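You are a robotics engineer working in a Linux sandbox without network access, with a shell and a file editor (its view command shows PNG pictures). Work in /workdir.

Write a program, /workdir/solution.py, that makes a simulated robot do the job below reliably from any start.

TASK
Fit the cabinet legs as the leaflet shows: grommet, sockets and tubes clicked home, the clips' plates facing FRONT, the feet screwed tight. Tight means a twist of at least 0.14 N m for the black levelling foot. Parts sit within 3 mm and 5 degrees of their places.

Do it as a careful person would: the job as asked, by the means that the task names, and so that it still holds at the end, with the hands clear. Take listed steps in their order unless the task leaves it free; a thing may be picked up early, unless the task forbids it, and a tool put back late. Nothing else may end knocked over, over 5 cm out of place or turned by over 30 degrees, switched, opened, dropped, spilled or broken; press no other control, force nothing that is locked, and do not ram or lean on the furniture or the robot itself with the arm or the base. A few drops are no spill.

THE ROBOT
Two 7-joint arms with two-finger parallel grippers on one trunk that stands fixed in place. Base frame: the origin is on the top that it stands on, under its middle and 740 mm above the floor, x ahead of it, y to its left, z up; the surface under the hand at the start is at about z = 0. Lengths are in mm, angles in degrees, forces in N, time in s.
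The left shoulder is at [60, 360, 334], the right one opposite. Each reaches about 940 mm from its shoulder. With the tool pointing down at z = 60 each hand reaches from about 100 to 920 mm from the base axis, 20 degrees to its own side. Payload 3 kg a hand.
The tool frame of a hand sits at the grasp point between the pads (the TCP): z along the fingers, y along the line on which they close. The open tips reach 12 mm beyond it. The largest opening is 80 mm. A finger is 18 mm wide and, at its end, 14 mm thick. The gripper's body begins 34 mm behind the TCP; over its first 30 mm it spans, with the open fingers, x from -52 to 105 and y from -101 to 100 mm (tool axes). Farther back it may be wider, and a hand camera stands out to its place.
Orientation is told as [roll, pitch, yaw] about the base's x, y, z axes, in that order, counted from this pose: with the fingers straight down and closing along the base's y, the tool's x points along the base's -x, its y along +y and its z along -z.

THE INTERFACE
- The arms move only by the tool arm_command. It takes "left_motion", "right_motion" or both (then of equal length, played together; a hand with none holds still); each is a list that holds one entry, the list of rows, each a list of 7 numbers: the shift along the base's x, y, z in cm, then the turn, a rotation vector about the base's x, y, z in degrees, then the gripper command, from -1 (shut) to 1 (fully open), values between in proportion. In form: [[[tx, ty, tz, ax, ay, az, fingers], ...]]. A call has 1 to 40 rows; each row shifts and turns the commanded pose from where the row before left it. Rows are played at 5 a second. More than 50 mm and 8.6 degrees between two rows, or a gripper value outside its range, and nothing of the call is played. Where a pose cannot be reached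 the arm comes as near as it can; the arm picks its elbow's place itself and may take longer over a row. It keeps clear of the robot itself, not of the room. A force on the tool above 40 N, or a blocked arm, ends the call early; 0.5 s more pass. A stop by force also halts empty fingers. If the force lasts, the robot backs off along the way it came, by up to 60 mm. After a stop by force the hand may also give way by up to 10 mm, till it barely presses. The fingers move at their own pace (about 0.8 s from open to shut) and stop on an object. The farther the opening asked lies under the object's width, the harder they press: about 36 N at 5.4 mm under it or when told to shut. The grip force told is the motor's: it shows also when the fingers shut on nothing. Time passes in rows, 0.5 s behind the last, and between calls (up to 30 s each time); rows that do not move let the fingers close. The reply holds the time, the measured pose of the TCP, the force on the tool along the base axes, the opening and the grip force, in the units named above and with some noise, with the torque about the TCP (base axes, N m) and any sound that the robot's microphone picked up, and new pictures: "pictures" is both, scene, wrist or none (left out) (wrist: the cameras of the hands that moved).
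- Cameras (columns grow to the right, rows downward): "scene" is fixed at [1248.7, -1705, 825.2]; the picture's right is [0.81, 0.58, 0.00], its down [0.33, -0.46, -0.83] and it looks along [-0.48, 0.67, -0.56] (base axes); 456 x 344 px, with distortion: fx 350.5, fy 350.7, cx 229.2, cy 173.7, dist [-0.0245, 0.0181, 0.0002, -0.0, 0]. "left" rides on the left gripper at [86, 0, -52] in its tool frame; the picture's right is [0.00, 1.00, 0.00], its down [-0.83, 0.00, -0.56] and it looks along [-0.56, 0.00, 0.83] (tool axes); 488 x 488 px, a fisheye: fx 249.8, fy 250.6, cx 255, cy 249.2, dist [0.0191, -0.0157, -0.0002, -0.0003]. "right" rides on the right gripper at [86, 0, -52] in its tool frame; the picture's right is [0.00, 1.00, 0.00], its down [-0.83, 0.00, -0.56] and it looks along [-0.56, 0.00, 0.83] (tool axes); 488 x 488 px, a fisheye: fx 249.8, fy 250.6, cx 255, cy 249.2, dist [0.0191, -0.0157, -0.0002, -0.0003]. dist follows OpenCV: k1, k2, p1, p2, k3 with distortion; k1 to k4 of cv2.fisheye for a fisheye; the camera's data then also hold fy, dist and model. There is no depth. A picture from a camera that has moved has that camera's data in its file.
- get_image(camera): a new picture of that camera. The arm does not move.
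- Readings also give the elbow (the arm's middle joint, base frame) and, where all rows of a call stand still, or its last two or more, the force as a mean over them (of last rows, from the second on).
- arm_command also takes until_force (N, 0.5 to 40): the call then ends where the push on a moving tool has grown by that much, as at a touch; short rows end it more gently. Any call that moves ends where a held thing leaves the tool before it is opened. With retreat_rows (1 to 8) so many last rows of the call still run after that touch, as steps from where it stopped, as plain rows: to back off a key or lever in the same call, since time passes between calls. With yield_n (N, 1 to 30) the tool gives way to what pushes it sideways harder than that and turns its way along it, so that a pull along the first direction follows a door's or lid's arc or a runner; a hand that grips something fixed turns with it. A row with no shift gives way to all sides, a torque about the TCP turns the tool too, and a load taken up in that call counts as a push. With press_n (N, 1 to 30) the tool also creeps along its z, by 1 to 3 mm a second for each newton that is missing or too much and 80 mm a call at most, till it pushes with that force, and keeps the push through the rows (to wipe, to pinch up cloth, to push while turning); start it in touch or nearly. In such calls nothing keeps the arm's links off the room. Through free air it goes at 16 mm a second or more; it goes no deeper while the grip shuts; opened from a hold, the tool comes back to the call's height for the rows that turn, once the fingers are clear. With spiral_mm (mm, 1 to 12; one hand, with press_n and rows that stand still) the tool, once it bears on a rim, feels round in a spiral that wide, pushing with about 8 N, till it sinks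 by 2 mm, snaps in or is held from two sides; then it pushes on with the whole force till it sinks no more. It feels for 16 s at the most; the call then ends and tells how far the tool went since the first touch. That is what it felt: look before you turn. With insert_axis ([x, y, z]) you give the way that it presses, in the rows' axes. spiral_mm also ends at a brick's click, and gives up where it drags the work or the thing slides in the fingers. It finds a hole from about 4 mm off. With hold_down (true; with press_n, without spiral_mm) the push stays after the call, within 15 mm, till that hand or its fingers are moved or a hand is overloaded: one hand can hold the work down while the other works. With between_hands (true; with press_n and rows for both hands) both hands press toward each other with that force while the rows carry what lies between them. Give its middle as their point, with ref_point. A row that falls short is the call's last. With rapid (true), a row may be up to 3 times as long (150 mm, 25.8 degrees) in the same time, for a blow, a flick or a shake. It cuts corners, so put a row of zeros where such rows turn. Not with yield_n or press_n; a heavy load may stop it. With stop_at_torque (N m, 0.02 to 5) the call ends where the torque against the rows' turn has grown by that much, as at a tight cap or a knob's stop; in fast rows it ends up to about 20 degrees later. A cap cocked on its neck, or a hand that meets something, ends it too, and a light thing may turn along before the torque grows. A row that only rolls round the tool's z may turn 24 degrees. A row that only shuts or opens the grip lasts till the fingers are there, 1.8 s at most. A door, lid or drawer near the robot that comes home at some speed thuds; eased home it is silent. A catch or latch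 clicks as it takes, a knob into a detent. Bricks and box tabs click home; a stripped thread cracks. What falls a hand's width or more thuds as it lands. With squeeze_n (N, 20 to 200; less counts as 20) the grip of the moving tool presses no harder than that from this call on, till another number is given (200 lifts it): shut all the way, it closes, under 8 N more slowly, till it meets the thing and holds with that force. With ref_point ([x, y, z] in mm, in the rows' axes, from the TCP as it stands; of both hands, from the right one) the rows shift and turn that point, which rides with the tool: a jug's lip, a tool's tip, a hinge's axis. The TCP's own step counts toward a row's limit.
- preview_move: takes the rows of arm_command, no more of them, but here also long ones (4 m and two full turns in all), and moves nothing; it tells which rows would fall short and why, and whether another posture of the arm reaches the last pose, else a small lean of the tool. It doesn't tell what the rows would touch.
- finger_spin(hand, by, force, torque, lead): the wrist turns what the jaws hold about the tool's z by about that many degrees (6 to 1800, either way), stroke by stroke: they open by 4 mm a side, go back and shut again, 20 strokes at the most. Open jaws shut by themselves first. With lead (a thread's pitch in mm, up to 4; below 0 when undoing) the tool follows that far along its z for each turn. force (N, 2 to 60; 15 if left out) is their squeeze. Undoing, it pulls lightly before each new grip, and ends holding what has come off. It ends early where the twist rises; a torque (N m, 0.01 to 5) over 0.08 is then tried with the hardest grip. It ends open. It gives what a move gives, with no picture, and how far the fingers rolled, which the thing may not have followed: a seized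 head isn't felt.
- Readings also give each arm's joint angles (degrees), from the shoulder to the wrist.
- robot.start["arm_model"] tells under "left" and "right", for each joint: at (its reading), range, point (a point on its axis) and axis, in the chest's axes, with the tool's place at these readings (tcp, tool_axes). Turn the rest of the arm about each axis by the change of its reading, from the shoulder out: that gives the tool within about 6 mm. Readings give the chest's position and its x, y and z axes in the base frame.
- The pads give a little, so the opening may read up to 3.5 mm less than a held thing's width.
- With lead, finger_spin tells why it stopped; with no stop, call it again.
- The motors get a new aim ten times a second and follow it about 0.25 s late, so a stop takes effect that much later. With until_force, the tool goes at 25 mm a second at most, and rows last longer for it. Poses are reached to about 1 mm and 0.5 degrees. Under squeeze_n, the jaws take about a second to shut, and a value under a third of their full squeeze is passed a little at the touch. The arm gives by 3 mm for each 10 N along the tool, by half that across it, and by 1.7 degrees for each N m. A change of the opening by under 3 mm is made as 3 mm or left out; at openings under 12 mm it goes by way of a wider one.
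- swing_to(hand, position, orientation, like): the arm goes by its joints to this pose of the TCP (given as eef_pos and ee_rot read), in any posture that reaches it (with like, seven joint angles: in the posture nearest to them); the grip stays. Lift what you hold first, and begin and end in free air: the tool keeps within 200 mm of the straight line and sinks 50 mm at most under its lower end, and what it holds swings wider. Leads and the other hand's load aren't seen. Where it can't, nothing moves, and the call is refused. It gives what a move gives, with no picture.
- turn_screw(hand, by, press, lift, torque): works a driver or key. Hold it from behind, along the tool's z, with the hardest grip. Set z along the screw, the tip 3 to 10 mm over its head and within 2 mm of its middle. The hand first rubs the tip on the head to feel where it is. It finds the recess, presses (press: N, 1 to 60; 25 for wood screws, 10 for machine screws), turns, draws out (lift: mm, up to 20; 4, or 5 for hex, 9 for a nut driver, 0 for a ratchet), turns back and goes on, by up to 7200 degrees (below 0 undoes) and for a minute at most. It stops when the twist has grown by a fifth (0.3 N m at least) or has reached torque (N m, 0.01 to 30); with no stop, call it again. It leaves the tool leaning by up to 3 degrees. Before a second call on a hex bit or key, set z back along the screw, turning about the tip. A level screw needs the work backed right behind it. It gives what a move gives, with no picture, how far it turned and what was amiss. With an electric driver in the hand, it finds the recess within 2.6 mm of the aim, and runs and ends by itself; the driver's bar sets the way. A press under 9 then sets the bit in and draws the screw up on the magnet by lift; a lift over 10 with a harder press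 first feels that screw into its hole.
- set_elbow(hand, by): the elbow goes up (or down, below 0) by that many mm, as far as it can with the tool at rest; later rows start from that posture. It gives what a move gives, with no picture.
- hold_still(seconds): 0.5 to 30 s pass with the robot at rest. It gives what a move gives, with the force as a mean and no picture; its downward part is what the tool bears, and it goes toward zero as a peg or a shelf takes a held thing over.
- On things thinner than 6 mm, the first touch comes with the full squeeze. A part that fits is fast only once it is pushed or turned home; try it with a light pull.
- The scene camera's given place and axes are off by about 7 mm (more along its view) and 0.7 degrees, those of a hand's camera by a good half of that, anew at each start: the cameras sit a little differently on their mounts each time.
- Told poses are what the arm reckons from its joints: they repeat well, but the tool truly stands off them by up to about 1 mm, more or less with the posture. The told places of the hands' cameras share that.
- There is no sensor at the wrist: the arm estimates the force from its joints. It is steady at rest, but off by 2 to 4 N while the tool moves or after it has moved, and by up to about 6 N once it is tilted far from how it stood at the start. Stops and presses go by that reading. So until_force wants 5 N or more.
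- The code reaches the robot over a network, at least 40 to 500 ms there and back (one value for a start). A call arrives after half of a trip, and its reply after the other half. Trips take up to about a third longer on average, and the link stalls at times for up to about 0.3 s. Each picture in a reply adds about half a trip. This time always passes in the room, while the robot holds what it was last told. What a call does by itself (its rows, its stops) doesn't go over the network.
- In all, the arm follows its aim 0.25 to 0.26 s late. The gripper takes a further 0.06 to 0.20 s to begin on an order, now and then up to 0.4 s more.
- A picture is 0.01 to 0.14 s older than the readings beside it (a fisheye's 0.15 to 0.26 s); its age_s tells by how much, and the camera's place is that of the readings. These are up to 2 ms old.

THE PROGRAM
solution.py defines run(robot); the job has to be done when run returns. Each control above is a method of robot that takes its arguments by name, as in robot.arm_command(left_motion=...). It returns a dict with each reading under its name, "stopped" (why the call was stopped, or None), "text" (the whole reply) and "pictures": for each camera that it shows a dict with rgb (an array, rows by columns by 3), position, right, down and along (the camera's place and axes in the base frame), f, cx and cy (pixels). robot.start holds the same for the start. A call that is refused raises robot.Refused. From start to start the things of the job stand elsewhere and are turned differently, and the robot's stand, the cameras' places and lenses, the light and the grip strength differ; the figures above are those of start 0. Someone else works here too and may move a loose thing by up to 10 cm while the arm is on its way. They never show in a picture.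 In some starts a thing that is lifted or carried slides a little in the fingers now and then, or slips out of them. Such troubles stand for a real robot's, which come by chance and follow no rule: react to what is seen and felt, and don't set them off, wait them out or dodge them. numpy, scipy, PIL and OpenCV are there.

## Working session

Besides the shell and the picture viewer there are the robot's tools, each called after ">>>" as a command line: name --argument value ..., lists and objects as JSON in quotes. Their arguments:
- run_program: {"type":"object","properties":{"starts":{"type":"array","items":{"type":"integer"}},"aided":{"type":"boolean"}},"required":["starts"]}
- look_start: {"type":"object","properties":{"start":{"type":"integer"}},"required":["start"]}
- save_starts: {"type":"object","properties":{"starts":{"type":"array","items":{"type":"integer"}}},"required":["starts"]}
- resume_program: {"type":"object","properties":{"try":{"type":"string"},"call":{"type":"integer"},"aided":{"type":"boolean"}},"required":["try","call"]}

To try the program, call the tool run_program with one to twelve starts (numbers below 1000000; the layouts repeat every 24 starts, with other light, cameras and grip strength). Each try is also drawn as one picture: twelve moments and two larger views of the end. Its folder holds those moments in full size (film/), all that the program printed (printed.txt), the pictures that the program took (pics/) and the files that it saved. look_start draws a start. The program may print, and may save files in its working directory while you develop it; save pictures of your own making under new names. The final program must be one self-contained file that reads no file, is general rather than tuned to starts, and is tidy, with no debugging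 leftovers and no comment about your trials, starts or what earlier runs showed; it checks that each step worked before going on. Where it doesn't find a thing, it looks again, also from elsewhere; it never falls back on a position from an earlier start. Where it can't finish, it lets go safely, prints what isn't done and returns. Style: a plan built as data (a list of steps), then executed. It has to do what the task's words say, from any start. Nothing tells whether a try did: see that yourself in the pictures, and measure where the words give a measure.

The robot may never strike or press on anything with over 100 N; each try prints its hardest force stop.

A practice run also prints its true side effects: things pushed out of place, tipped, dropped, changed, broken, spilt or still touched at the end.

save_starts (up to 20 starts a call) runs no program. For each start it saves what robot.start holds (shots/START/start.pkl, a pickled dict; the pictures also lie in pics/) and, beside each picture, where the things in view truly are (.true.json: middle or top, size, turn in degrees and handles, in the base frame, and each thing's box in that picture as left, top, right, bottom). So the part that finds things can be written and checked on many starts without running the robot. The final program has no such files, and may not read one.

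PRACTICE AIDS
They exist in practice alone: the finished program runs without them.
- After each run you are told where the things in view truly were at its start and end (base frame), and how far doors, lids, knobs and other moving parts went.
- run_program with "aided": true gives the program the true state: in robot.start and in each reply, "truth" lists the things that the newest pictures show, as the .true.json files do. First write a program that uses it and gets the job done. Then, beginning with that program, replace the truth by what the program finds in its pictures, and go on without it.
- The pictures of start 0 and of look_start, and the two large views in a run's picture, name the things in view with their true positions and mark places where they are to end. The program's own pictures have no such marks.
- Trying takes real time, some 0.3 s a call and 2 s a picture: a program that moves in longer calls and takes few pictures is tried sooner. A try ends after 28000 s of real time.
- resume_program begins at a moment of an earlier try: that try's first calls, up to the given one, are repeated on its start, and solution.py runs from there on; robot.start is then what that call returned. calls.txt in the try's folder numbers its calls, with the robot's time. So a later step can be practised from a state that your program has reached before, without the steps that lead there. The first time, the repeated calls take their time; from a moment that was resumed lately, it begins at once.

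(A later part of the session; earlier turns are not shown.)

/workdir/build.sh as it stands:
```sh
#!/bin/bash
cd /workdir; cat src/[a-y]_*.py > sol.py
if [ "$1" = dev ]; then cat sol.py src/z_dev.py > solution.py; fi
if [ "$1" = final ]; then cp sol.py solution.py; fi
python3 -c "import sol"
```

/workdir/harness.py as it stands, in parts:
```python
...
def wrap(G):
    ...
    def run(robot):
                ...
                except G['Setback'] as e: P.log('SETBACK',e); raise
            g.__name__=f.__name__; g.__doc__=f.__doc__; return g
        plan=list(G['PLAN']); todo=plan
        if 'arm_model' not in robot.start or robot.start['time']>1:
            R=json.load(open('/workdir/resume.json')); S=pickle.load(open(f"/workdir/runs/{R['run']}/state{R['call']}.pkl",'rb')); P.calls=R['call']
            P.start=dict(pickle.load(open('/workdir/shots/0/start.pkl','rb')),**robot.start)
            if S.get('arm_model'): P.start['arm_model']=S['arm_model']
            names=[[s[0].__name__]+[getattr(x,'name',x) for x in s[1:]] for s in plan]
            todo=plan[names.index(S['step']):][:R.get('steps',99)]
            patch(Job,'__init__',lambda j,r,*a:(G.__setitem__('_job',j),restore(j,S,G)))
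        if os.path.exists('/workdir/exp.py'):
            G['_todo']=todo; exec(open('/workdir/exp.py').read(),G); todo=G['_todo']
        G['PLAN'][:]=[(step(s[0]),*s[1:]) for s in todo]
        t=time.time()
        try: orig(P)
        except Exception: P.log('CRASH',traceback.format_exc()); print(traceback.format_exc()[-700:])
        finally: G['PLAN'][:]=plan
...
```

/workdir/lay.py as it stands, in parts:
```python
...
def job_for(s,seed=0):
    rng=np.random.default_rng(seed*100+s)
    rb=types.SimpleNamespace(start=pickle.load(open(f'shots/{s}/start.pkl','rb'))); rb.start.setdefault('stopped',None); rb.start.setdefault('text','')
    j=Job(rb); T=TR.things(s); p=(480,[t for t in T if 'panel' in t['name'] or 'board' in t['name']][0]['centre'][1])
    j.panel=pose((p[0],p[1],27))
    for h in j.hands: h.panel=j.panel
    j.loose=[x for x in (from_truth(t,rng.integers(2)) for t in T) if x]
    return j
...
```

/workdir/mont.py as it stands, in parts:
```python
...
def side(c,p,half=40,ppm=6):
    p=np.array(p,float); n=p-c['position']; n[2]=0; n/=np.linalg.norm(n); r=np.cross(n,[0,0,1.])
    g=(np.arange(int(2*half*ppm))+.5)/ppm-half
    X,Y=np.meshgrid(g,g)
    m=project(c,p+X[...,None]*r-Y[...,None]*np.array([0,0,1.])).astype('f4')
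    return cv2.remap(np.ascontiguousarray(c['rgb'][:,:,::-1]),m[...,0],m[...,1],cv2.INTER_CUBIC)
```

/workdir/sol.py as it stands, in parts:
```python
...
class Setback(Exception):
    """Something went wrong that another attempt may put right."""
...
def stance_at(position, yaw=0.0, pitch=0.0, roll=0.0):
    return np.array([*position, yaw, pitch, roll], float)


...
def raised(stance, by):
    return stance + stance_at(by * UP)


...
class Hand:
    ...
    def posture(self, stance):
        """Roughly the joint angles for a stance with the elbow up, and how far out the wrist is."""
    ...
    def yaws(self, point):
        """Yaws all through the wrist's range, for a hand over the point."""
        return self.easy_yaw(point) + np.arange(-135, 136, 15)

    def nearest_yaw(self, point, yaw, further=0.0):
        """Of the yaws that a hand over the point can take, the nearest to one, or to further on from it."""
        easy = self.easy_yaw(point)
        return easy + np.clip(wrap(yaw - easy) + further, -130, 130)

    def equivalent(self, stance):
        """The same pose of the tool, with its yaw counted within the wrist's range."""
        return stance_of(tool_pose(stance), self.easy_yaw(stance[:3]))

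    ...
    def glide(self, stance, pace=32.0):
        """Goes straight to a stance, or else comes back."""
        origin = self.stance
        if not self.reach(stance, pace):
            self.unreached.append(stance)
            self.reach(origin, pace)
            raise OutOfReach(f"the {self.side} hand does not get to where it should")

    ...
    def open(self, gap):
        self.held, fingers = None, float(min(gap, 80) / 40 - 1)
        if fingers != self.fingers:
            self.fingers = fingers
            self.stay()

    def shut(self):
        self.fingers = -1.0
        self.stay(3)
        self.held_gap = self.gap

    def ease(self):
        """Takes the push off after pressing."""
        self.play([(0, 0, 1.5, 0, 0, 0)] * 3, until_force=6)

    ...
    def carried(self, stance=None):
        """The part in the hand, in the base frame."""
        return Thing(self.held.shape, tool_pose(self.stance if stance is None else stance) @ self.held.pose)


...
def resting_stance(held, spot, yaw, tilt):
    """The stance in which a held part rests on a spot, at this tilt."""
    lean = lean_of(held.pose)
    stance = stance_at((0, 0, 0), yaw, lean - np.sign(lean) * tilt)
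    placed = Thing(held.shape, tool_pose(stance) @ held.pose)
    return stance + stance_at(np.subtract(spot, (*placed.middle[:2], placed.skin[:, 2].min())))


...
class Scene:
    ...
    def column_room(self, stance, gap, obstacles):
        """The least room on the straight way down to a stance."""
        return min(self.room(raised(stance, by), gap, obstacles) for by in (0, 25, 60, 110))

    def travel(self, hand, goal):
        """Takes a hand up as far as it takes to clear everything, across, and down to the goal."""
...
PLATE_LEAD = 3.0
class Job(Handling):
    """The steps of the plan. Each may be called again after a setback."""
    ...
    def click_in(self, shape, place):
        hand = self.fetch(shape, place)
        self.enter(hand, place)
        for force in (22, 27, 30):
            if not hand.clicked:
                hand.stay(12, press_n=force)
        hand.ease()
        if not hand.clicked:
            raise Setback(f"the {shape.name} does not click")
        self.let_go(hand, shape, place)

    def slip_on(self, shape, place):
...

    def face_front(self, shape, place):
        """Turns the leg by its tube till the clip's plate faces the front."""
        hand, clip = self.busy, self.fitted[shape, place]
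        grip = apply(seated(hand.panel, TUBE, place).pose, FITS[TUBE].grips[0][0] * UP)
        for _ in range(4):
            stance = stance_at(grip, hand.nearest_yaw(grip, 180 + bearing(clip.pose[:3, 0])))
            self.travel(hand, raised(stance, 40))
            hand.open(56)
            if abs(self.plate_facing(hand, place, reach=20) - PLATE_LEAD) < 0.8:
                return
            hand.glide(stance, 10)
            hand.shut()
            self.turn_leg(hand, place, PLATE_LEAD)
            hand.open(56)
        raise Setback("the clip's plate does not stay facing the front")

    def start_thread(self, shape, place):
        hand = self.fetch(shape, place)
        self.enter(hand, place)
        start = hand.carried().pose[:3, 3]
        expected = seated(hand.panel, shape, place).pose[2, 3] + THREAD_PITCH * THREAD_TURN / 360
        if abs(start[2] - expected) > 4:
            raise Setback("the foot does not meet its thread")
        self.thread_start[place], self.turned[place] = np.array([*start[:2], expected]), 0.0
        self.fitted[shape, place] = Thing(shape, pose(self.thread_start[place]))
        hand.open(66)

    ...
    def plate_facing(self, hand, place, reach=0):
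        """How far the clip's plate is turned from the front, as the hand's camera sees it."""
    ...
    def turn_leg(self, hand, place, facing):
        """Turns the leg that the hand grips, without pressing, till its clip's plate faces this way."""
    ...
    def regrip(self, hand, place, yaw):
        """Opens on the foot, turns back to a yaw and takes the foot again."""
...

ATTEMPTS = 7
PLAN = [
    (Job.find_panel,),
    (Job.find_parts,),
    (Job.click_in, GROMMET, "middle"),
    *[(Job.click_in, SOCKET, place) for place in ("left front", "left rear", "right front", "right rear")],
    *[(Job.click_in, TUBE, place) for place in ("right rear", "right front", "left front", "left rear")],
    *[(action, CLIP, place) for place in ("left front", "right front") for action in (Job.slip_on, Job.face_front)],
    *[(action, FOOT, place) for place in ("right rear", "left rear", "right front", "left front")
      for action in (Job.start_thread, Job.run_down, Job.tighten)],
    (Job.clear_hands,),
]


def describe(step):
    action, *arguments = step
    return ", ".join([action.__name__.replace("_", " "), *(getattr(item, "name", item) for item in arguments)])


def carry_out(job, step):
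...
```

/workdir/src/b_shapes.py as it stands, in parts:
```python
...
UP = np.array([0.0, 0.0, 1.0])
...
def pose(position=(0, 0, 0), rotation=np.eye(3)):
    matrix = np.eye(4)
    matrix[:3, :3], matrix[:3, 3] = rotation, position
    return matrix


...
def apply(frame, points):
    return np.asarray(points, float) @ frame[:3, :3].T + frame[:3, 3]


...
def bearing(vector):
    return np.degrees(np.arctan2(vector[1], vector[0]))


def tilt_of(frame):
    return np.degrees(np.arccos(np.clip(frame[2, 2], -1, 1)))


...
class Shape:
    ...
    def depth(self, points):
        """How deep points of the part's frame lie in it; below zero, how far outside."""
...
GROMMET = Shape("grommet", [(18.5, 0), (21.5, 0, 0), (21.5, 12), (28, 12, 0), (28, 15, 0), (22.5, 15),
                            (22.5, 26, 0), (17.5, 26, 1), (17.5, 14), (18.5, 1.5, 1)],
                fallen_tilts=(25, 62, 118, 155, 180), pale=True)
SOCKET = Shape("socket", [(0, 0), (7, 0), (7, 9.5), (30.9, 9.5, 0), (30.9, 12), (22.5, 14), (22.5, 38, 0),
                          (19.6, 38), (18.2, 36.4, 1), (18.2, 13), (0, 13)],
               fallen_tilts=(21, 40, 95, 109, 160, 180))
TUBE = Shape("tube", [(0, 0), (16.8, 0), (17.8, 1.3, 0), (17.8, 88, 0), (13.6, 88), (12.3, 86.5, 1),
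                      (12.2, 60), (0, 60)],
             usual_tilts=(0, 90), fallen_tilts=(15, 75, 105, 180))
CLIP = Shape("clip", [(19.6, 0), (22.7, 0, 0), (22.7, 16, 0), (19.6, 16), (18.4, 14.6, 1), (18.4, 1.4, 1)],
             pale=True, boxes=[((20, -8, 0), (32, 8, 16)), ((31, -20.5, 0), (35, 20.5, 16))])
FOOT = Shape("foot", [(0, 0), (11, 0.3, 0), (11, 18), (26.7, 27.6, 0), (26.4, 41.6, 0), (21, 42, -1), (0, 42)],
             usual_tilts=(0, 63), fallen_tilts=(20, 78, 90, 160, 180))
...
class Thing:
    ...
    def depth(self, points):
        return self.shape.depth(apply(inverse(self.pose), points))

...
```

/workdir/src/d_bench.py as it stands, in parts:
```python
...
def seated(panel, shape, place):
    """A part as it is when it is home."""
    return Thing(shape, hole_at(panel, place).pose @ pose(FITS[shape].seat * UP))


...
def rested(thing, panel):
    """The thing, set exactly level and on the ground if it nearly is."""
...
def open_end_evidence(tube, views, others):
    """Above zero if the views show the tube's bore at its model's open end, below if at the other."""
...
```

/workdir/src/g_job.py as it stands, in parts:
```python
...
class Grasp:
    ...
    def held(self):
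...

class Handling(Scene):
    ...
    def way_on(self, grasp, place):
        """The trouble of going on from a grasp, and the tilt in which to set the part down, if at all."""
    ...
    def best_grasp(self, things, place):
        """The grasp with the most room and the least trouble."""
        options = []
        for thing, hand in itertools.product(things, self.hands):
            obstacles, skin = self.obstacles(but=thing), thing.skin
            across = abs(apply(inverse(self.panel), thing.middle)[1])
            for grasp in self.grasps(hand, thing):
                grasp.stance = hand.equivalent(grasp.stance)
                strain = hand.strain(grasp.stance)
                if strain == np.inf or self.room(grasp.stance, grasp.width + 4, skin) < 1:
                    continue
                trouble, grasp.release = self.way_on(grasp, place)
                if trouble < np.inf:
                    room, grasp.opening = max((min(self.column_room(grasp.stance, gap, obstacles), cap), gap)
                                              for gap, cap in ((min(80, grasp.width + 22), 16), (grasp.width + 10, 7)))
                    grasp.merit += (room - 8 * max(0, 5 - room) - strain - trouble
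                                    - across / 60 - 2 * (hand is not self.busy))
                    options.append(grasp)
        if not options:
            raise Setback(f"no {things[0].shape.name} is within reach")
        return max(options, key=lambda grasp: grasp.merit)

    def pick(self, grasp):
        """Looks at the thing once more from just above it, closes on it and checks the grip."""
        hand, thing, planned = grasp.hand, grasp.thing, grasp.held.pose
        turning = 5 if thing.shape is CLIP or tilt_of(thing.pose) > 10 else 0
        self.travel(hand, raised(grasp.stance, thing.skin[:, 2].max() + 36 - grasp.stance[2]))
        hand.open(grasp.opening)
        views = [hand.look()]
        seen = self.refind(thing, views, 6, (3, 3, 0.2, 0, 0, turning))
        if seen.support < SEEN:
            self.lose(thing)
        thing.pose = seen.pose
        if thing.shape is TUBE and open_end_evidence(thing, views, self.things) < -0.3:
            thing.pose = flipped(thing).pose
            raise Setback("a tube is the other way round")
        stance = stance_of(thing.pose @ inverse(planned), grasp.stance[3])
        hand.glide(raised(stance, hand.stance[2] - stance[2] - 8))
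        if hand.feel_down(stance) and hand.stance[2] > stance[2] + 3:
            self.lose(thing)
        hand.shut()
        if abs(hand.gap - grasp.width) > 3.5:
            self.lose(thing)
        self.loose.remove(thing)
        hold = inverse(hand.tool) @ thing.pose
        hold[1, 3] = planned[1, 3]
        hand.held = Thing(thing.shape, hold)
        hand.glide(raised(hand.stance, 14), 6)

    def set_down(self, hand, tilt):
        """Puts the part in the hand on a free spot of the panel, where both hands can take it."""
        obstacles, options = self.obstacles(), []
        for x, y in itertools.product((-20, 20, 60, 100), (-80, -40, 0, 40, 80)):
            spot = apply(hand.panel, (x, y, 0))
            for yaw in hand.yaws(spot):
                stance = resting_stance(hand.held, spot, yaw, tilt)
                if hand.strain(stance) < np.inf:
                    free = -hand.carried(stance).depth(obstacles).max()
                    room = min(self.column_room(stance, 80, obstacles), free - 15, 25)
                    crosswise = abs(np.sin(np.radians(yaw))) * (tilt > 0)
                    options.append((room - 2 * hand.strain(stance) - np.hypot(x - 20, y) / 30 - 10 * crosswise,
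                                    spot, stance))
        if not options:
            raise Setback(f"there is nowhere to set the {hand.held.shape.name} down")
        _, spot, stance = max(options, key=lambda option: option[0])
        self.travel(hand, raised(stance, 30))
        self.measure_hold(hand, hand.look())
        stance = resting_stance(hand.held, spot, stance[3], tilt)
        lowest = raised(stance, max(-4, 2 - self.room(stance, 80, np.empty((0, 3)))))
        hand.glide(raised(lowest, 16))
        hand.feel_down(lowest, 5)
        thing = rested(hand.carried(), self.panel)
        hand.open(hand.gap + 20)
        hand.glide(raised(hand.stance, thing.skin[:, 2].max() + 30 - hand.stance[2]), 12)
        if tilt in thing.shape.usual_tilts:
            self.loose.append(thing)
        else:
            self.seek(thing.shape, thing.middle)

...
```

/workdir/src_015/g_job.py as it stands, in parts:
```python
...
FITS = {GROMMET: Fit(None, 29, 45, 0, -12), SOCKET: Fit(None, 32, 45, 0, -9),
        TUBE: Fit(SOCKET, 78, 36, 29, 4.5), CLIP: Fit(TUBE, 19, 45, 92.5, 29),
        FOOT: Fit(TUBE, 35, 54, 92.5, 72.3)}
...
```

```bash
cd /workdir; cp -r src src_018; python3 - <<'E'
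import re
p='src/g_job.py'; s=open(p).read()
old=s[s.index('    def set_down(self, hand, tilt):'):s.index('        self.travel(hand, raised(stance, 30))\n        self.measure_hold')]
new='''    def ease_of_righting(self, thing, obstacles):
        """How well a thing that lies like this can be taken by its top, to be stood up."""
        top = apply(thing.pose, FITS[thing.shape].grips[0][0] * UP)
        stance = stance_at(top, bearing(thing.pose[:3, 2]), 0.45 * tilt_of(thing.pose))
        strain = min(hand.strain(hand.equivalent(stance)) for hand in self.hands)
        return min(self.column_room(stance, 60, obstacles), 15) - 2 * min(strain, 20)

    def best_spot(self, hand, tilt):
        """A free spot of the panel for the part in the hand, and the stance in which it rests there."""
        obstacles, options = self.obstacles(), []
        for x, y in itertools.product((-20, 20, 60, 100), (-80, -40, 0, 40, 80)):
            spot = apply(hand.panel, (x, y, 0))
            for yaw in hand.yaws(spot):
                stance = resting_stance(hand.held, spot, yaw, tilt)
                if hand.strain(stance) < np.inf:
                    thing = hand.carried(stance)
                    room = min(self.column_room(stance, 80, obstacles), -thing.depth(obstacles).max() - 15, 25)
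                    merit = room - 8 * max(0, 5 - room) - 2 * hand.strain(stance) - np.hypot(x - 20, y) / 30
                    options.append((merit + (self.ease_of_righting(thing, obstacles) if tilt else 0), spot, stance))
        if not options:
            raise Setback(f"there is nowhere to set the {hand.held.shape.name} down")
        return max(options, key=lambda option: option[0])[1:]

    def set_down(self, hand, tilt):
        """Puts the part in the hand down at this tilt, where both hands can take it."""
        spot, stance = self.best_spot(hand, tilt)
'''
s=s.replace(old,new)
s=s.replace('''        if thing.shape is TUBE and open_end_evidence(thing, views, self.things) < -0.3:
''','''        if thing.shape is TUBE and not turning and open_end_evidence(thing, views, self.things) < -0.3:
''')
s=s.replace('''                trouble, grasp.release = self.way_on(grasp, place)
''','''                strain += 25 * (hand.strain(raised(grasp.stance, 110)) == np.inf)
                trouble, grasp.release = self.way_on(grasp, place)
''')
open(p,'w').write(s)
E
./build.sh
cat > t_plan.py <<'E'
from lay import *
from multiprocessing import Pool
def one(a):
    s,seed=a; j=job_for(s,seed); out=[]; j.busy=j.hands[0]
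    for shape,places in ((GROMMET,['middle']),(SOCKET,["left front", "left rear", "right front", "right rear"]),(TUBE,["right rear", "right front", "left front", "left rear"]),(CLIP,["left front", "right front"]),(FOOT,["right rear", "left rear", "right front", "left front"])):
        for pl in places:
            if shape in (GROMMET,SOCKET,CLIP):
                j.loose.remove([t for t in j.loose if t.shape is shape][0]); j.fitted[shape,pl]=seated(j.panel,shape,pl); continue
            o=[]
            for n in range(7):
                try: g=j.best_grasp([t for t in j.loose if t.shape is shape],pl)
                except Setback as e: o.append('NONE'); break
                h=g.hand
                room=j.column_room(g.stance,g.opening,j.obstacles(but=g.thing))
                L=min(h.posture(raised(st,z))[1] for z in (0,60,110) for st in (g.stance,))
                if g.release is not None or room<6 or g.stance[4]: o.append(f"{shape.name[0]}{h.side[0]}{g.stance[4]:.0f}>{g.release}"+(f" r{room:.0f}" if room<7 else '')+(f" L{L:.0f}" if L<245 else '')+(f" q{h.posture(g.stance)[0][5]:.0f}" if h.posture(g.stance)[0][5]<5 else ''))
                j.loose.remove(g.thing); j.busy=h
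                if g.release is None: break
                h.held=g.held; spot,st=j.best_spot(h,g.release); t=rested(h.carried(st),j.panel); h.held=None
                r=j.column_room(st,80,j.obstacles())
                if r<8: o.append(f'(R{r:.0f})')
                j.loose.append(t)
            else: o.append('LOOP')
            if o: out.append(' '.join(o))
            j.fitted[shape,pl]=seated(j.panel,shape,pl)
    return f"{s}.{seed}: "+' | '.join(out)
if __name__=='__main__':
    t=time.time()
    with Pool(os.cpu_count()) as p:
        for r in p.imap(one,[(s,k) for s in range(24) for k in map(int,sys.argv[1:])]): print(r,flush=True)
    print(time.time()-t)
E
sed -i '1a import os,sys' t_plan.py; nproc; timeout 570 python3 t_plan.py 0 1
```

```text
2
0.0: tl-15>0 r5 (R3) | tl20>0 (R-3)
0.1: tl-15>0 r5 (R3) | tl20>0 (R-3)
1.0: tl35>0 (R4) | tl10>90 tl-25>0 | fl50>None r5 | fl45>None r6 q-3
1.1: tl35>0 (R4) | tl10>90 tl-25>0 | fl50>None r5 | fl45>None r6 q-3
2.0: fl45>None
2.1: fl45>None
3.0: tl5>90 q1 tr-15>0 | tl10>90 tl-15>0 | fl45>None
3.1: tl5>90 q1 tr-15>0 | tl10>90 tl-15>0 | fl45>None
4.0: tr-15>0 r7 | tl30>90 tl35>0
4.1: tr-15>0 r7 | tl35>0
5.0: tl5>90 tl-25>0 | fl50>None
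5.1: tl5>90 tl-25>0 | fl50>None
6.0: tl0>90 tl40>0 | tl-15>0 L228 q-4 (R3)
6.1: tl0>90 tl40>0 | tl-15>0 L228 q-4 (R3)
7.0: tl40>0 | tl15>90 tl35>0
7.1: tl40>0 | tl15>90 tl-15>0
8.0: tl-15>0 r6 | tl15>90 tr35>0
8.1: tl15>90 tr35>0 | tl15>90 tr35>0
9.0: tl0>90 tl-15>0 | tl15>90 tl-25>0 | tr20>0 (R-9) | tr5>90 tr45>0 | fl0>0
9.1: tr0>90 tr-15>0 | tr10>90 tr45>0 | tl0>90 q4 tl-25>0 | tl25>0 r5 (R-9) | fl0>0
10.0: tl35>0 | fl-15>0
10.1: tl35>0 | fl-15>0
11.0: tl15>90 tl35>0 | tl10>90 L245 tl35>0 | fl45>None r6
11.1: tl15>90 tl35>0 | tl10>90 L245 tl35>0 | fl45>None r6
12.0: 
12.1: 
13.0: tl0>90 tl-15>0 | tl5>90 tl35>0 | tl0>90 r7 q3 tl35>0 | fl45>None | fl45>None r6
13.1: tl0>90 tl-15>0 | tl5>90 tr-15>0 | tr5>90 tr-25>0 | fl45>None | fl45>None r6
14.0: tl55>0 r5 L232 | tl15>90 tl-15>0
14.1: tl55>0 r5 L232 | tl15>90 tl-15>0
15.0: tl25>0 r6 (R-1)
15.1: tl25>0 r6 (R-1)
16.0: tl0>90 L237 q-1 tr-15>0 | tl35>0 L235 q-7
16.1: tl-15>0 | tl0>90 tl35>0
17.0: tl5>90 q3 tl-25>0 | fl0>0
17.1: tl5>90 q3 tl-25>0 | fl0>0
18.0: fl45>None
18.1: fl45>None
19.0: tl10>90 q3 tl35>0
19.1: tl10>90 q3 tl35>0
20.0: tl10>90 tl40>0 | fl45>None
20.1: tl10>90 tl40>0 | fl45>None
21.0: tl40>0 | tl5>90 r7 tr-15>0 | tl-15>90 tl40>0
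21.1: tl40>0 | tl5>90 tl40>0 | tl-15>90 tl40>0
22.0: 
22.1: 
23.0: tl45>0 L189 | tl-20>90 tl-15>0 q-1 | tl0>90 tl35>0
23.1: tl45>0 L189 | tl40>0 | tl40>0 L240
296.1940824985504
```

```bash
cd /workdir; python3 - <<'E'
p='src/g_job.py'; s=open(p).read()
old=s[s.index('    def face_front(self, shape, place):'):s.index('    def start_thread(self')]
new='''    def face_front(self, shape, place):
        """Turns the leg by its topmost part till the clip's plate, let go of, faces the front."""
        hand, clip = self.busy, self.fitted[shape, place]
        top, facing, slack = (FOOT, 0, 2.5) if (FOOT, place) in self.fitted else (TUBE, PLATE_LEAD, 0.8)
        height, width = FITS[top].grips[0]
        grip = apply(seated(hand.panel, top, place).pose, height * UP)
        for _ in range(4):
            stance = stance_at(grip, hand.nearest_yaw(grip, 180 + bearing(clip.pose[:3, 0])))
            self.travel(hand, raised(stance, 40))
            hand.open(width + 20)
            if abs(self.plate_facing(hand, place, reach=20) - facing) < slack:
                return
            hand.glide(stance, 10)
            hand.shut()
            self.turn_leg(hand, place, facing)
            hand.open(width + 20)
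        raise Setback("the clip's plate does not stay facing the front")

'''
s=s.replace(old,new)
s=s.replace('''        hand.ease()
        if abs(self.plate_facing(hand, place, reach=9)) > 2.5:
            self.regrip(hand, place, hand.stance[3])
            self.turn_leg(hand, place, 0)
''','''        hand.ease()
''')
old=s[s.index('ATTEMPTS = 7'):s.index('def describe(step)')]
new='''ATTEMPTS = 7
SCREW_IN = [(Job.start_thread, FOOT), (Job.run_down, FOOT), (Job.tighten, FOOT)]
LEAFLET = [
    ([(Job.click_in, GROMMET)], ["middle"]),
    ([(Job.click_in, SOCKET)], ["left front", "left rear", "right front", "right rear"]),
    ([(Job.click_in, TUBE)], ["right rear", "right front", "left front", "left rear"]),
    ([(Job.slip_on, CLIP), (Job.face_front, CLIP)], ["left front", "right front"]),
    (SCREW_IN, ["right rear", "left rear"]),
    (SCREW_IN + [(Job.face_front, CLIP)], ["right front", "left front"]),
]
PLAN = [
    (Job.find_panel,),
    (Job.find_parts,),
    *[(action, shape, place) for steps, places in LEAFLET for place in places for action, shape in steps],
    (Job.clear_hands,),
]


'''
s=s.replace(old,new)
open(p,'w').write(s)
p='harness.py'; s=open(p).read()
s=s.replace("todo=plan[names.index(S['step']):]","todo=plan[R.get('index',names.index(S['step'])):]")
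open(p,'w').write(s)
E
rm -f exp.py; ./build.sh dev; cat src/z_dev.py; python3 -c "
import sol
for i,s in enumerate(sol.PLAN): print(i,sol.describe(s),end=' | ')"
```

```text
# ==== dev harness ====
import sys; sys.path.insert(0, '/workdir')
import harness
run = harness.wrap(globals())
0 find panel | 1 find parts | 2 click in, grommet, middle | 3 click in, socket, left front | 4 click in, socket, left rear | 5 click in, socket, right front | 6 click in, socket, right rear | 7 click in, tube, right rear | 8 click in, tube, right front | 9 click in, tube, left front | 10 click in, tube, left rear | 11 slip on, clip, left front | 12 face front, clip, left front | 13 slip on, clip, right front | 14 face front, clip, right front | 15 start thread, foot, right rear | 16 run down, foot, right rear | 17 tighten, foot, right rear | 18 start thread, foot, left rear | 19 run down, foot, left rear | 20 tighten, foot, left rear | 21 start thread, foot, right front | 22 run down, foot, right front | 23 tighten, foot, right front | 24 face front, clip, right front | 25 start thread, foot, left front | 26 run down, foot, left front | 27 tighten, foot, left front | 28 face front, clip, left front | 29 clear hands | 
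```

>>> run_program --starts '[21,17,8,12,14,15,16,19]' --aided true

```text
start 21: the program ran to its end; ended at 1355 s after 707 calls; force stops 0; side effects: none; picture: runs/019_start21/film.png
truly, at the start (base frame, mm): white plinth clip middle [566.0, -245.0, 17.0], turned 90.0 degrees; white plinth clip middle [566.0, -340.0, 17.0], turned 90.0 degrees; grey leg socket middle [380.0, -245.0, 29.0], turned 90.0 degrees; black leg tube middle [393.0, 343.0, 27.0], turned -93.0 degrees; black levelling foot middle [550.0, 441.0, 30.0], turned -73.0 degrees; grey leg socket middle [380.0, -340.0, 29.0], turned 90.0 degrees; black leg tube middle [394.0, 435.0, 27.0], turned -83.0 degrees; black levelling foot middle [538.0, 525.0, 21.0], turned -114.0 degrees; grey leg socket middle [475.0, -245.0, 29.0], turned 90.0 degrees; black leg tube middle [459.0, 352.0, 27.0], turned 168.0 degrees; black levelling foot middle [698.0, 361.0, 30.0], turned -113.0 degrees; grey leg socket middle [475.0, -340.0, 29.0], turned 90.0 degrees; black leg tube middle [450.0, 450.0, 53.0], turned 90.0 degrees; black levelling foot middle [662.0, 474.0, 30.0], turned -98.0 degrees; white waste grommet middle [667.0, -279.0, 22.0], turned 61.0 degrees; cabinet bottom panel middle [480.0, 60.0, 18.0], turned 90.0 degrees
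truly, at the end (base frame, mm): white plinth clip middle [568.0, 239.0, 63.0], turned 90.0 degrees; white plinth clip middle [568.0, -122.0, 63.0], turned 89.0 degrees; grey leg socket middle [562.0, 239.0, 36.0], turned 96.0 degrees; black leg tube middle [398.0, 239.0, 75.0], turned -56.0 degrees; black levelling foot middle [398.0, 239.0, 120.0], turned -127.0 degrees; grey leg socket middle [397.0, -121.0, 36.0], turned 51.0 degrees; black leg tube middle [562.0, -122.0, 75.0], turned -16.0 degrees; black levelling foot middle [562.0, 240.0, 121.0], turned -114.0 degrees; grey leg socket middle [398.0, 239.0, 36.0], turned 54.0 degrees; black leg tube middle [562.0, 239.0, 75.0], turned 53.0 degrees; black levelling foot middle [397.0, -121.0, 120.0], turned -163.0 degrees; grey leg socket middle [561.0, -121.0, 36.0], turned 93.0 degrees; black leg tube middle [397.0, -121.0, 75.0], turned 28.0 degrees; black levelling foot middle [562.0, -122.0, 121.0], turned -97.0 degrees; white waste grommet middle [420.0, 59.0, 28.0], turned 105.0 degrees; green work shorts middle [540.0, -694.0, 33.0], its own corners (two of the hem, then the upper outer ends) [[592.0, -703.0, 1.0], [587.0, -585.0, 1.0], [478.0, -571.0, 3.0], [452.0, -721.0, 3.0]], the middle of its top edge [523.0, -616.0, 1.0], 18% lying open
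All four legs are fitted.

start 17: the program ran to its end; ended at 1303 s after 664 calls; force stops 0; side effects: none; picture: runs/019_start17/film.png
truly, at the start (base frame, mm): white plinth clip middle [566.0, -395.0, 17.0], turned 90.0 degrees; white plinth clip middle [566.0, -490.0, 17.0], turned 90.0 degrees; grey leg socket middle [380.0, -395.0, 29.0], turned 90.0 degrees; black leg tube middle [382.0, 197.0, 27.0], turned -120.0 degrees; black levelling foot middle [524.0, 226.0, 30.0], turned 161.0 degrees; grey leg socket middle [380.0, -490.0, 29.0], turned 90.0 degrees; black leg tube middle [375.0, 300.0, 53.0], turned 90.0 degrees; black levelling foot middle [563.0, 317.0, 30.0], turned 14.0 degrees; grey leg socket middle [475.0, -395.0, 29.0], turned 90.0 degrees; black leg tube middle [450.0, 215.0, 53.0], turned 90.0 degrees; black levelling foot middle [670.0, 226.0, 30.0], turned -18.0 degrees; grey leg socket middle [475.0, -490.0, 29.0], turned 90.0 degrees; black leg tube middle [450.0, 300.0, 53.0], turned 90.0 degrees; black levelling foot middle [669.0, 329.0, 30.0], turned -116.0 degrees; white waste grommet middle [640.0, -425.0, 22.0], turned 168.0 degrees; cabinet bottom panel middle [480.0, -90.0, 18.0], turned 90.0 degrees
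truly, at the end (base frame, mm): white plinth clip middle [567.0, 90.0, 63.0], turned 89.0 degrees; white plinth clip middle [569.0, -270.0, 63.0], turned 89.0 degrees; grey leg socket middle [399.0, -271.0, 36.0], turned 40.0 degrees; black leg tube middle [397.0, 89.0, 75.0], turned -46.0 degrees; black levelling foot middle [399.0, -271.0, 120.0], turned 114.0 degrees; grey leg socket middle [563.0, -270.0, 36.0], turned 85.0 degrees; black leg tube middle [563.0, -270.0, 75.0], turned 89.0 degrees; black levelling foot middle [561.0, 90.0, 120.0], turned -106.0 degrees; grey leg socket middle [561.0, 90.0, 36.0], turned 89.0 degrees; black leg tube middle [399.0, -271.0, 75.0], turned 38.0 degrees; black levelling foot middle [397.0, 89.0, 120.0], turned -71.0 degrees; grey leg socket middle [397.0, 89.0, 36.0], turned 105.0 degrees; black leg tube middle [561.0, 90.0, 75.0], turned 82.0 degrees; black levelling foot middle [563.0, -271.0, 120.0], turned -64.0 degrees; white waste grommet middle [420.0, -91.0, 28.0], turned -163.0 degrees; green work shorts middle [540.0, -844.0, 33.0], its own corners (two of the hem, then the upper outer ends) [[592.0, -853.0, 1.0], [587.0, -735.0, 1.0], [478.0, -721.0, 3.0], [452.0, -871.0, 3.0]], the middle of its top edge [523.0, -766.0, 1.0], 18% lying open
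start thread, foot, right front: a foot is not where it was
All four legs are fitted.

start 8: the program ran to its end; ended at 1409 s after 722 calls; force stops 0; side effects: none; picture: runs/019_start8/film.png
truly, at the start (base frame, mm): white plinth clip middle [559.0, -236.0, 17.0], turned 95.0 degrees; white plinth clip middle [570.0, -326.0, 17.0], turned -44.0 degrees; grey leg socket middle [380.0, -245.0, 29.0], turned 90.0 degrees; black leg tube middle [364.0, 378.0, 27.0], turned -120.0 degrees; black levelling foot middle [452.0, 524.0, 21.0], turned -147.0 degrees; grey leg socket middle [380.0, -340.0, 29.0], turned 90.0 degrees; black leg tube middle [375.0, 450.0, 53.0], turned 90.0 degrees; black levelling foot middle [546.0, 481.0, 30.0], turned -167.0 degrees; grey leg socket middle [475.0, -245.0, 29.0], turned 90.0 degrees; black leg tube middle [464.0, 383.0, 27.0], turned -41.0 degrees; black levelling foot middle [645.0, 363.0, 30.0], turned 90.0 degrees; grey leg socket middle [475.0, -340.0, 29.0], turned 90.0 degrees; black leg tube middle [450.0, 450.0, 53.0], turned 90.0 degrees; black levelling foot middle [701.0, 475.0, 30.0], turned -74.0 degrees; white waste grommet middle [671.0, -283.0, 22.0], turned 161.0 degrees; cabinet bottom panel middle [480.0, 60.0, 18.0], turned 90.0 degrees
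truly, at the end (base frame, mm): white plinth clip middle [569.0, -121.0, 63.0], turned 90.0 degrees; white plinth clip middle [569.0, 239.0, 63.0], turned 89.0 degrees; grey leg socket middle [563.0, 239.0, 36.0], turned 104.0 degrees; black leg tube middle [563.0, 239.0, 75.0], turned 2.0 degrees; black levelling foot middle [563.0, 239.0, 120.0], turned -158.0 degrees; grey leg socket middle [399.0, -121.0, 36.0], turned 69.0 degrees; black leg tube middle [563.0, -121.0, 75.0], turned 90.0 degrees; black levelling foot middle [563.0, -120.0, 120.0], turned -168.0 degrees; grey leg socket middle [399.0, 239.0, 36.0], turned 55.0 degrees; black leg tube middle [399.0, 239.0, 75.0], turned -70.0 degrees; black levelling foot middle [399.0, -121.0, 121.0], turned 39.0 degrees; grey leg socket middle [563.0, -121.0, 36.0], turned 114.0 degrees; black leg tube middle [399.0, -121.0, 75.0], turned 41.0 degrees; black levelling foot middle [399.0, 238.0, 120.0], turned -130.0 degrees; white waste grommet middle [421.0, 59.0, 28.0], turned -158.0 degrees; green work shorts middle [540.0, -694.0, 33.0], its own corners (two of the hem, then the upper outer ends) [[592.0, -703.0, 1.0], [587.0, -585.0, 1.0], [478.0, -571.0, 3.0], [452.0, -721.0, 3.0]], the middle of its top edge [523.0, -616.0, 1.0], 18% lying open
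click in, tube, left front: the left hand does not get to where it should
click in, tube, left rear: a tube slipped out of the fingers
All four legs are fitted.

start 12: the program ran to its end; ended at 1072 s after 551 calls; force stops 0; side effects: none; picture: runs/019_start12/film.png
truly, at the start (base frame, mm): white plinth clip middle [566.0, -295.0, 17.0], turned 90.0 degrees; white plinth clip middle [572.0, -376.0, 17.0], turned -9.0 degrees; grey leg socket middle [380.0, -295.0, 29.0], turned 90.0 degrees; black leg tube middle [375.0, 315.0, 53.0], turned 90.0 degrees; black levelling foot middle [463.0, 478.0, 21.0], turned 60.0 degrees; grey leg socket middle [380.0, -390.0, 29.0], turned 90.0 degrees; black leg tube middle [375.0, 400.0, 53.0], turned 90.0 degrees; black levelling foot middle [527.0, 366.0, 30.0], turned 175.0 degrees; grey leg socket middle [475.0, -295.0, 29.0], turned 90.0 degrees; black leg tube middle [450.0, 315.0, 53.0], turned 90.0 degrees; black levelling foot middle [645.0, 313.0, 30.0], turned 90.0 degrees; grey leg socket middle [475.0, -390.0, 29.0], turned 90.0 degrees; black leg tube middle [450.0, 400.0, 53.0], turned 90.0 degrees; black levelling foot middle [671.0, 414.0, 30.0], turned -51.0 degrees; white waste grommet middle [655.0, -340.0, 22.0], turned 90.0 degrees; cabinet bottom panel middle [480.0, 10.0, 18.0], turned 90.0 degrees
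truly, at the end (base frame, mm): white plinth clip middle [568.0, 188.0, 63.0], turned 89.0 degrees; white plinth clip middle [568.0, -172.0, 63.0], turned 88.0 degrees; grey leg socket middle [562.0, -172.0, 36.0], turned 81.0 degrees; black leg tube middle [562.0, 188.0, 75.0], turned 92.0 degrees; black levelling foot middle [562.0, 188.0, 120.0], turned 50.0 degrees; grey leg socket middle [398.0, -172.0, 36.0], turned 55.0 degrees; black leg tube middle [397.0, 188.0, 75.0], turned 30.0 degrees; black levelling foot middle [397.0, 188.0, 120.0], turned 121.0 degrees; grey leg socket middle [562.0, 188.0, 36.0], turned 80.0 degrees; black leg tube middle [398.0, -172.0, 75.0], turned 28.0 degrees; black levelling foot middle [398.0, -172.0, 120.0], turned 41.0 degrees; grey leg socket middle [397.0, 188.0, 36.0], turned 111.0 degrees; black leg tube middle [562.0, -172.0, 75.0], turned 93.0 degrees; black levelling foot middle [562.0, -172.0, 120.0], turned -62.0 degrees; white waste grommet middle [420.0, 8.0, 28.0], turned 134.0 degrees; green work shorts middle [539.0, -745.0, 33.0], its own corners (two of the hem, then the upper outer ends) [[591.0, -753.0, 1.0], [586.0, -636.0, 1.0], [478.0, -622.0, 3.0], [451.0, -771.0, 3.0]], the middle of its top edge [523.0, -666.0, 1.0], 18% lying open
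All four legs are fitted.

start 14: the program ran to its end; ended at 1415 s after 644 calls; force stops 0; side effects: none; picture: runs/019_start14/film.png
truly, at the start (base frame, mm): white plinth clip middle [554.0, -273.0, 17.0], turned 10.0 degrees; white plinth clip middle [566.0, -390.0, 17.0], turned 90.0 degrees; grey leg socket middle [380.0, -295.0, 29.0], turned 90.0 degrees; black leg tube middle [369.0, 297.0, 27.0], turned 148.0 degrees; black levelling foot middle [579.0, 297.0, 30.0], turned -59.0 degrees; grey leg socket middle [380.0, -390.0, 29.0], turned 90.0 degrees; black leg tube middle [392.0, 411.0, 27.0], turned -52.0 degrees; black levelling foot middle [541.0, 449.0, 30.0], turned -58.0 degrees; grey leg socket middle [475.0, -295.0, 29.0], turned 90.0 degrees; black leg tube middle [450.0, 315.0, 53.0], turned 90.0 degrees; black levelling foot middle [667.0, 322.0, 30.0], turned -93.0 degrees; grey leg socket middle [475.0, -390.0, 29.0], turned 90.0 degrees; black leg tube middle [450.0, 400.0, 53.0], turned 90.0 degrees; black levelling foot middle [700.0, 446.0, 30.0], turned 27.0 degrees; white waste grommet middle [648.0, -330.0, 22.0], turned -151.0 degrees; cabinet bottom panel middle [480.0, 10.0, 18.0], turned 90.0 degrees
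truly, at the end (base frame, mm): white plinth clip middle [568.0, 189.0, 63.0], turned 89.0 degrees; white plinth clip middle [568.0, -171.0, 63.0], turned 89.0 degrees; grey leg socket middle [562.0, -171.0, 36.0], turned 82.0 degrees; black leg tube middle [399.0, 190.0, 75.0], turned 64.0 degrees; black levelling foot middle [399.0, 189.0, 120.0], turned -122.0 degrees; grey leg socket middle [398.0, -170.0, 36.0], turned 39.0 degrees; black leg tube middle [563.0, 189.0, 75.0], turned -5.0 degrees; black levelling foot middle [563.0, 189.0, 120.0], turned -62.0 degrees; grey leg socket middle [563.0, 189.0, 36.0], turned 79.0 degrees; black leg tube middle [398.0, -170.0, 75.0], turned 28.0 degrees; black levelling foot middle [398.0, -170.0, 120.0], turned -158.0 degrees; grey leg socket middle [399.0, 190.0, 36.0], turned 94.0 degrees; black leg tube middle [562.0, -171.0, 75.0], turned 83.0 degrees; black levelling foot middle [562.0, -171.0, 120.0], turned 28.0 degrees; white waste grommet middle [420.0, 10.0, 28.0], turned -107.0 degrees; green work shorts middle [540.0, -744.0, 33.0], its own corners (two of the hem, then the upper outer ends) [[592.0, -753.0, 1.0], [587.0, -635.0, 1.0], [478.0, -621.0, 3.0], [452.0, -771.0, 3.0]], the middle of its top edge [523.0, -666.0, 1.0], 18% lying open
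All four legs are fitted.

start 15: the program ran to its end; ended at 1314 s after 663 calls; force stops 0; side effects: none; picture: runs/019_start15/film.png
truly, at the start (base frame, mm): white plinth clip middle [552.0, -302.0, 17.0], turned 95.0 degrees; white plinth clip middle [566.0, -390.0, 17.0], turned 90.0 degrees; grey leg socket middle [380.0, -295.0, 29.0], turned 90.0 degrees; black leg tube middle [386.0, 332.0, 27.0], turned 160.0 degrees; black levelling foot middle [570.0, 287.0, 30.0], turned 96.0 degrees; grey leg socket middle [380.0, -390.0, 29.0], turned 90.0 degrees; black leg tube middle [375.0, 400.0, 53.0], turned 90.0 degrees; black levelling foot middle [512.0, 477.0, 21.0], turned 136.0 degrees; grey leg socket middle [475.0, -295.0, 29.0], turned 90.0 degrees; black leg tube middle [450.0, 315.0, 53.0], turned 90.0 degrees; black levelling foot middle [698.0, 332.0, 30.0], turned 168.0 degrees; grey leg socket middle [475.0, -390.0, 29.0], turned 90.0 degrees; black leg tube middle [450.0, 400.0, 53.0], turned 90.0 degrees; black levelling foot middle [656.0, 449.0, 30.0], turned -153.0 degrees; white waste grommet middle [655.0, -340.0, 22.0], turned 90.0 degrees; cabinet bottom panel middle [480.0, 10.0, 18.0], turned 90.0 degrees
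truly, at the end (base frame, mm): white plinth clip middle [568.0, 189.0, 63.0], turned 88.0 degrees; white plinth clip middle [568.0, -170.0, 63.0], turned 90.0 degrees; grey leg socket middle [562.0, -170.0, 36.0], turned 82.0 degrees; black leg tube middle [398.0, 190.0, 75.0], turned -52.0 degrees; black levelling foot middle [398.0, -170.0, 120.0], turned 36.0 degrees; grey leg socket middle [398.0, -170.0, 36.0], turned 63.0 degrees; black leg tube middle [562.0, 190.0, 75.0], turned 89.0 degrees; black levelling foot middle [562.0, 190.0, 120.0], turned 128.0 degrees; grey leg socket middle [562.0, 190.0, 36.0], turned 78.0 degrees; black leg tube middle [398.0, -170.0, 75.0], turned 28.0 degrees; black levelling foot middle [398.0, 190.0, 120.0], turned 119.0 degrees; grey leg socket middle [398.0, 190.0, 36.0], turned 96.0 degrees; black leg tube middle [562.0, -170.0, 75.0], turned 80.0 degrees; black levelling foot middle [562.0, -171.0, 120.0], turned -151.0 degrees; white waste grommet middle [420.0, 10.0, 28.0], turned 134.0 degrees; green work shorts middle [540.0, -744.0, 33.0], its own corners (two of the hem, then the upper outer ends) [[592.0, -753.0, 1.0], [587.0, -635.0, 1.0], [478.0, -621.0, 3.0], [452.0, -771.0, 3.0]], the middle of its top edge [523.0, -666.0, 1.0], 18% lying open
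click in, tube, left rear: a tube slipped out of the fingers
click in, tube, left rear: a tube slipped out of the fingers
slip on, clip, right front: a clip slipped out of the fingers
start thread, foot, right front: a foot slipped out of the fingers
All four legs are fitted.

start 16: the program ran to its end; ended at 1375 s after 694 calls; force stops 0; side effects: none; picture: runs/019_start16/film.png
truly, at the start (base frame, mm): white plinth clip middle [566.0, -295.0, 17.0], turned 90.0 degrees; white plinth clip middle [577.0, -386.0, 17.0], turned -8.0 degrees; grey leg socket middle [380.0, -295.0, 29.0], turned 90.0 degrees; black leg tube middle [375.0, 315.0, 53.0], turned 90.0 degrees; black levelling foot middle [550.0, 313.0, 30.0], turned 90.0 degrees; grey leg socket middle [380.0, -390.0, 29.0], turned 90.0 degrees; black leg tube middle [361.0, 425.0, 27.0], turned 65.0 degrees; black levelling foot middle [579.0, 422.0, 30.0], turned -81.0 degrees; grey leg socket middle [475.0, -295.0, 29.0], turned 90.0 degrees; black leg tube middle [450.0, 315.0, 53.0], turned 90.0 degrees; black levelling foot middle [685.0, 275.0, 30.0], turned 47.0 degrees; grey leg socket middle [475.0, -390.0, 29.0], turned 90.0 degrees; black leg tube middle [465.0, 411.0, 27.0], turned -131.0 degrees; black levelling foot middle [696.0, 420.0, 30.0], turned -76.0 degrees; white waste grommet middle [655.0, -340.0, 22.0], turned 90.0 degrees; joinery job board middle [515.0, 10.0, 10.0], turned 90.0 degrees
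truly, at the end (base frame, mm): white plinth clip middle [568.0, 190.0, 63.0], turned 90.0 degrees; white plinth clip middle [568.0, -170.0, 63.0], turned 90.0 degrees; grey leg socket middle [562.0, -171.0, 36.0], turned 79.0 degrees; black leg tube middle [562.0, -171.0, 75.0], turned 94.0 degrees; black levelling foot middle [398.0, 189.0, 121.0], turned 28.0 degrees; grey leg socket middle [398.0, -171.0, 36.0], turned 67.0 degrees; black leg tube middle [562.0, 189.0, 75.0], turned 125.0 degrees; black levelling foot middle [562.0, 189.0, 120.0], turned -80.0 degrees; grey leg socket middle [562.0, 189.0, 36.0], turned 79.0 degrees; black leg tube middle [398.0, -171.0, 75.0], turned 28.0 degrees; black levelling foot middle [398.0, -171.0, 120.0], turned -13.0 degrees; grey leg socket middle [398.0, 189.0, 36.0], turned 110.0 degrees; black leg tube middle [398.0, 189.0, 75.0], turned 40.0 degrees; black levelling foot middle [562.0, -170.0, 120.0], turned -101.0 degrees; white waste grommet middle [420.0, 9.0, 28.0], turned 134.0 degrees; green work shorts middle [540.0, -744.0, 33.0], its own corners (two of the hem, then the upper outer ends) [[592.0, -753.0, 1.0], [587.0, -635.0, 1.0], [478.0, -621.0, 3.0], [452.0, -771.0, 3.0]], the middle of its top edge [523.0, -666.0, 1.0], 18% lying open
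All four legs are fitted.

start 19: the program ran to its end; ended at 1241 s after 660 calls; force stops 0; side effects: none; picture: runs/019_start19/film.png
truly, at the start (base frame, mm): white plinth clip middle [561.0, -307.0, 17.0], turned 179.0 degrees; white plinth clip middle [558.0, -403.0, 17.0], turned -137.0 degrees; grey leg socket middle [380.0, -295.0, 29.0], turned 90.0 degrees; black leg tube middle [375.0, 315.0, 53.0], turned 90.0 degrees; black levelling foot middle [531.0, 319.0, 30.0], turned 2.0 degrees; grey leg socket middle [380.0, -390.0, 29.0], turned 90.0 degrees; black leg tube middle [375.0, 400.0, 53.0], turned 90.0 degrees; black levelling foot middle [590.0, 417.0, 30.0], turned -50.0 degrees; grey leg socket middle [475.0, -295.0, 29.0], turned 90.0 degrees; black leg tube middle [447.0, 305.0, 27.0], turned -120.0 degrees; black levelling foot middle [691.0, 324.0, 30.0], turned 38.0 degrees; grey leg socket middle [475.0, -390.0, 29.0], turned 90.0 degrees; black leg tube middle [450.0, 400.0, 53.0], turned 90.0 degrees; black levelling foot middle [684.0, 418.0, 30.0], turned -148.0 degrees; white waste grommet middle [655.0, -340.0, 22.0], turned 90.0 degrees; cabinet bottom panel middle [480.0, 10.0, 18.0], turned 90.0 degrees
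truly, at the end (base frame, mm): white plinth clip middle [568.0, 190.0, 63.0], turned 90.0 degrees; white plinth clip middle [568.0, -171.0, 63.0], turned 89.0 degrees; grey leg socket middle [562.0, -170.0, 36.0], turned 81.0 degrees; black leg tube middle [562.0, -170.0, 75.0], turned 93.0 degrees; black levelling foot middle [398.0, -171.0, 120.0], turned -48.0 degrees; grey leg socket middle [398.0, -171.0, 36.0], turned 68.0 degrees; black leg tube middle [562.0, 190.0, 75.0], turned 91.0 degrees; black levelling foot middle [562.0, -170.0, 120.0], turned -46.0 degrees; grey leg socket middle [562.0, 190.0, 36.0], turned 79.0 degrees; black leg tube middle [398.0, 189.0, 75.0], turned 56.0 degrees; black levelling foot middle [398.0, 189.0, 120.0], turned -11.0 degrees; grey leg socket middle [398.0, 189.0, 36.0], turned 126.0 degrees; black leg tube middle [398.0, -171.0, 75.0], turned 32.0 degrees; black levelling foot middle [563.0, 190.0, 121.0], turned -146.0 degrees; white waste grommet middle [420.0, 9.0, 28.0], turned 117.0 degrees; green work shorts middle [540.0, -744.0, 33.0], its own corners (two of the hem, then the upper outer ends) [[592.0, -753.0, 1.0], [587.0, -635.0, 1.0], [478.0, -621.0, 3.0], [452.0, -771.0, 3.0]], the middle of its top edge [523.0, -666.0, 1.0], 18% lying open
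click in, grommet, middle: a grommet is not where it was
start thread, foot, right rear: a foot slipped out of the fingers
All four legs are fitted.
```

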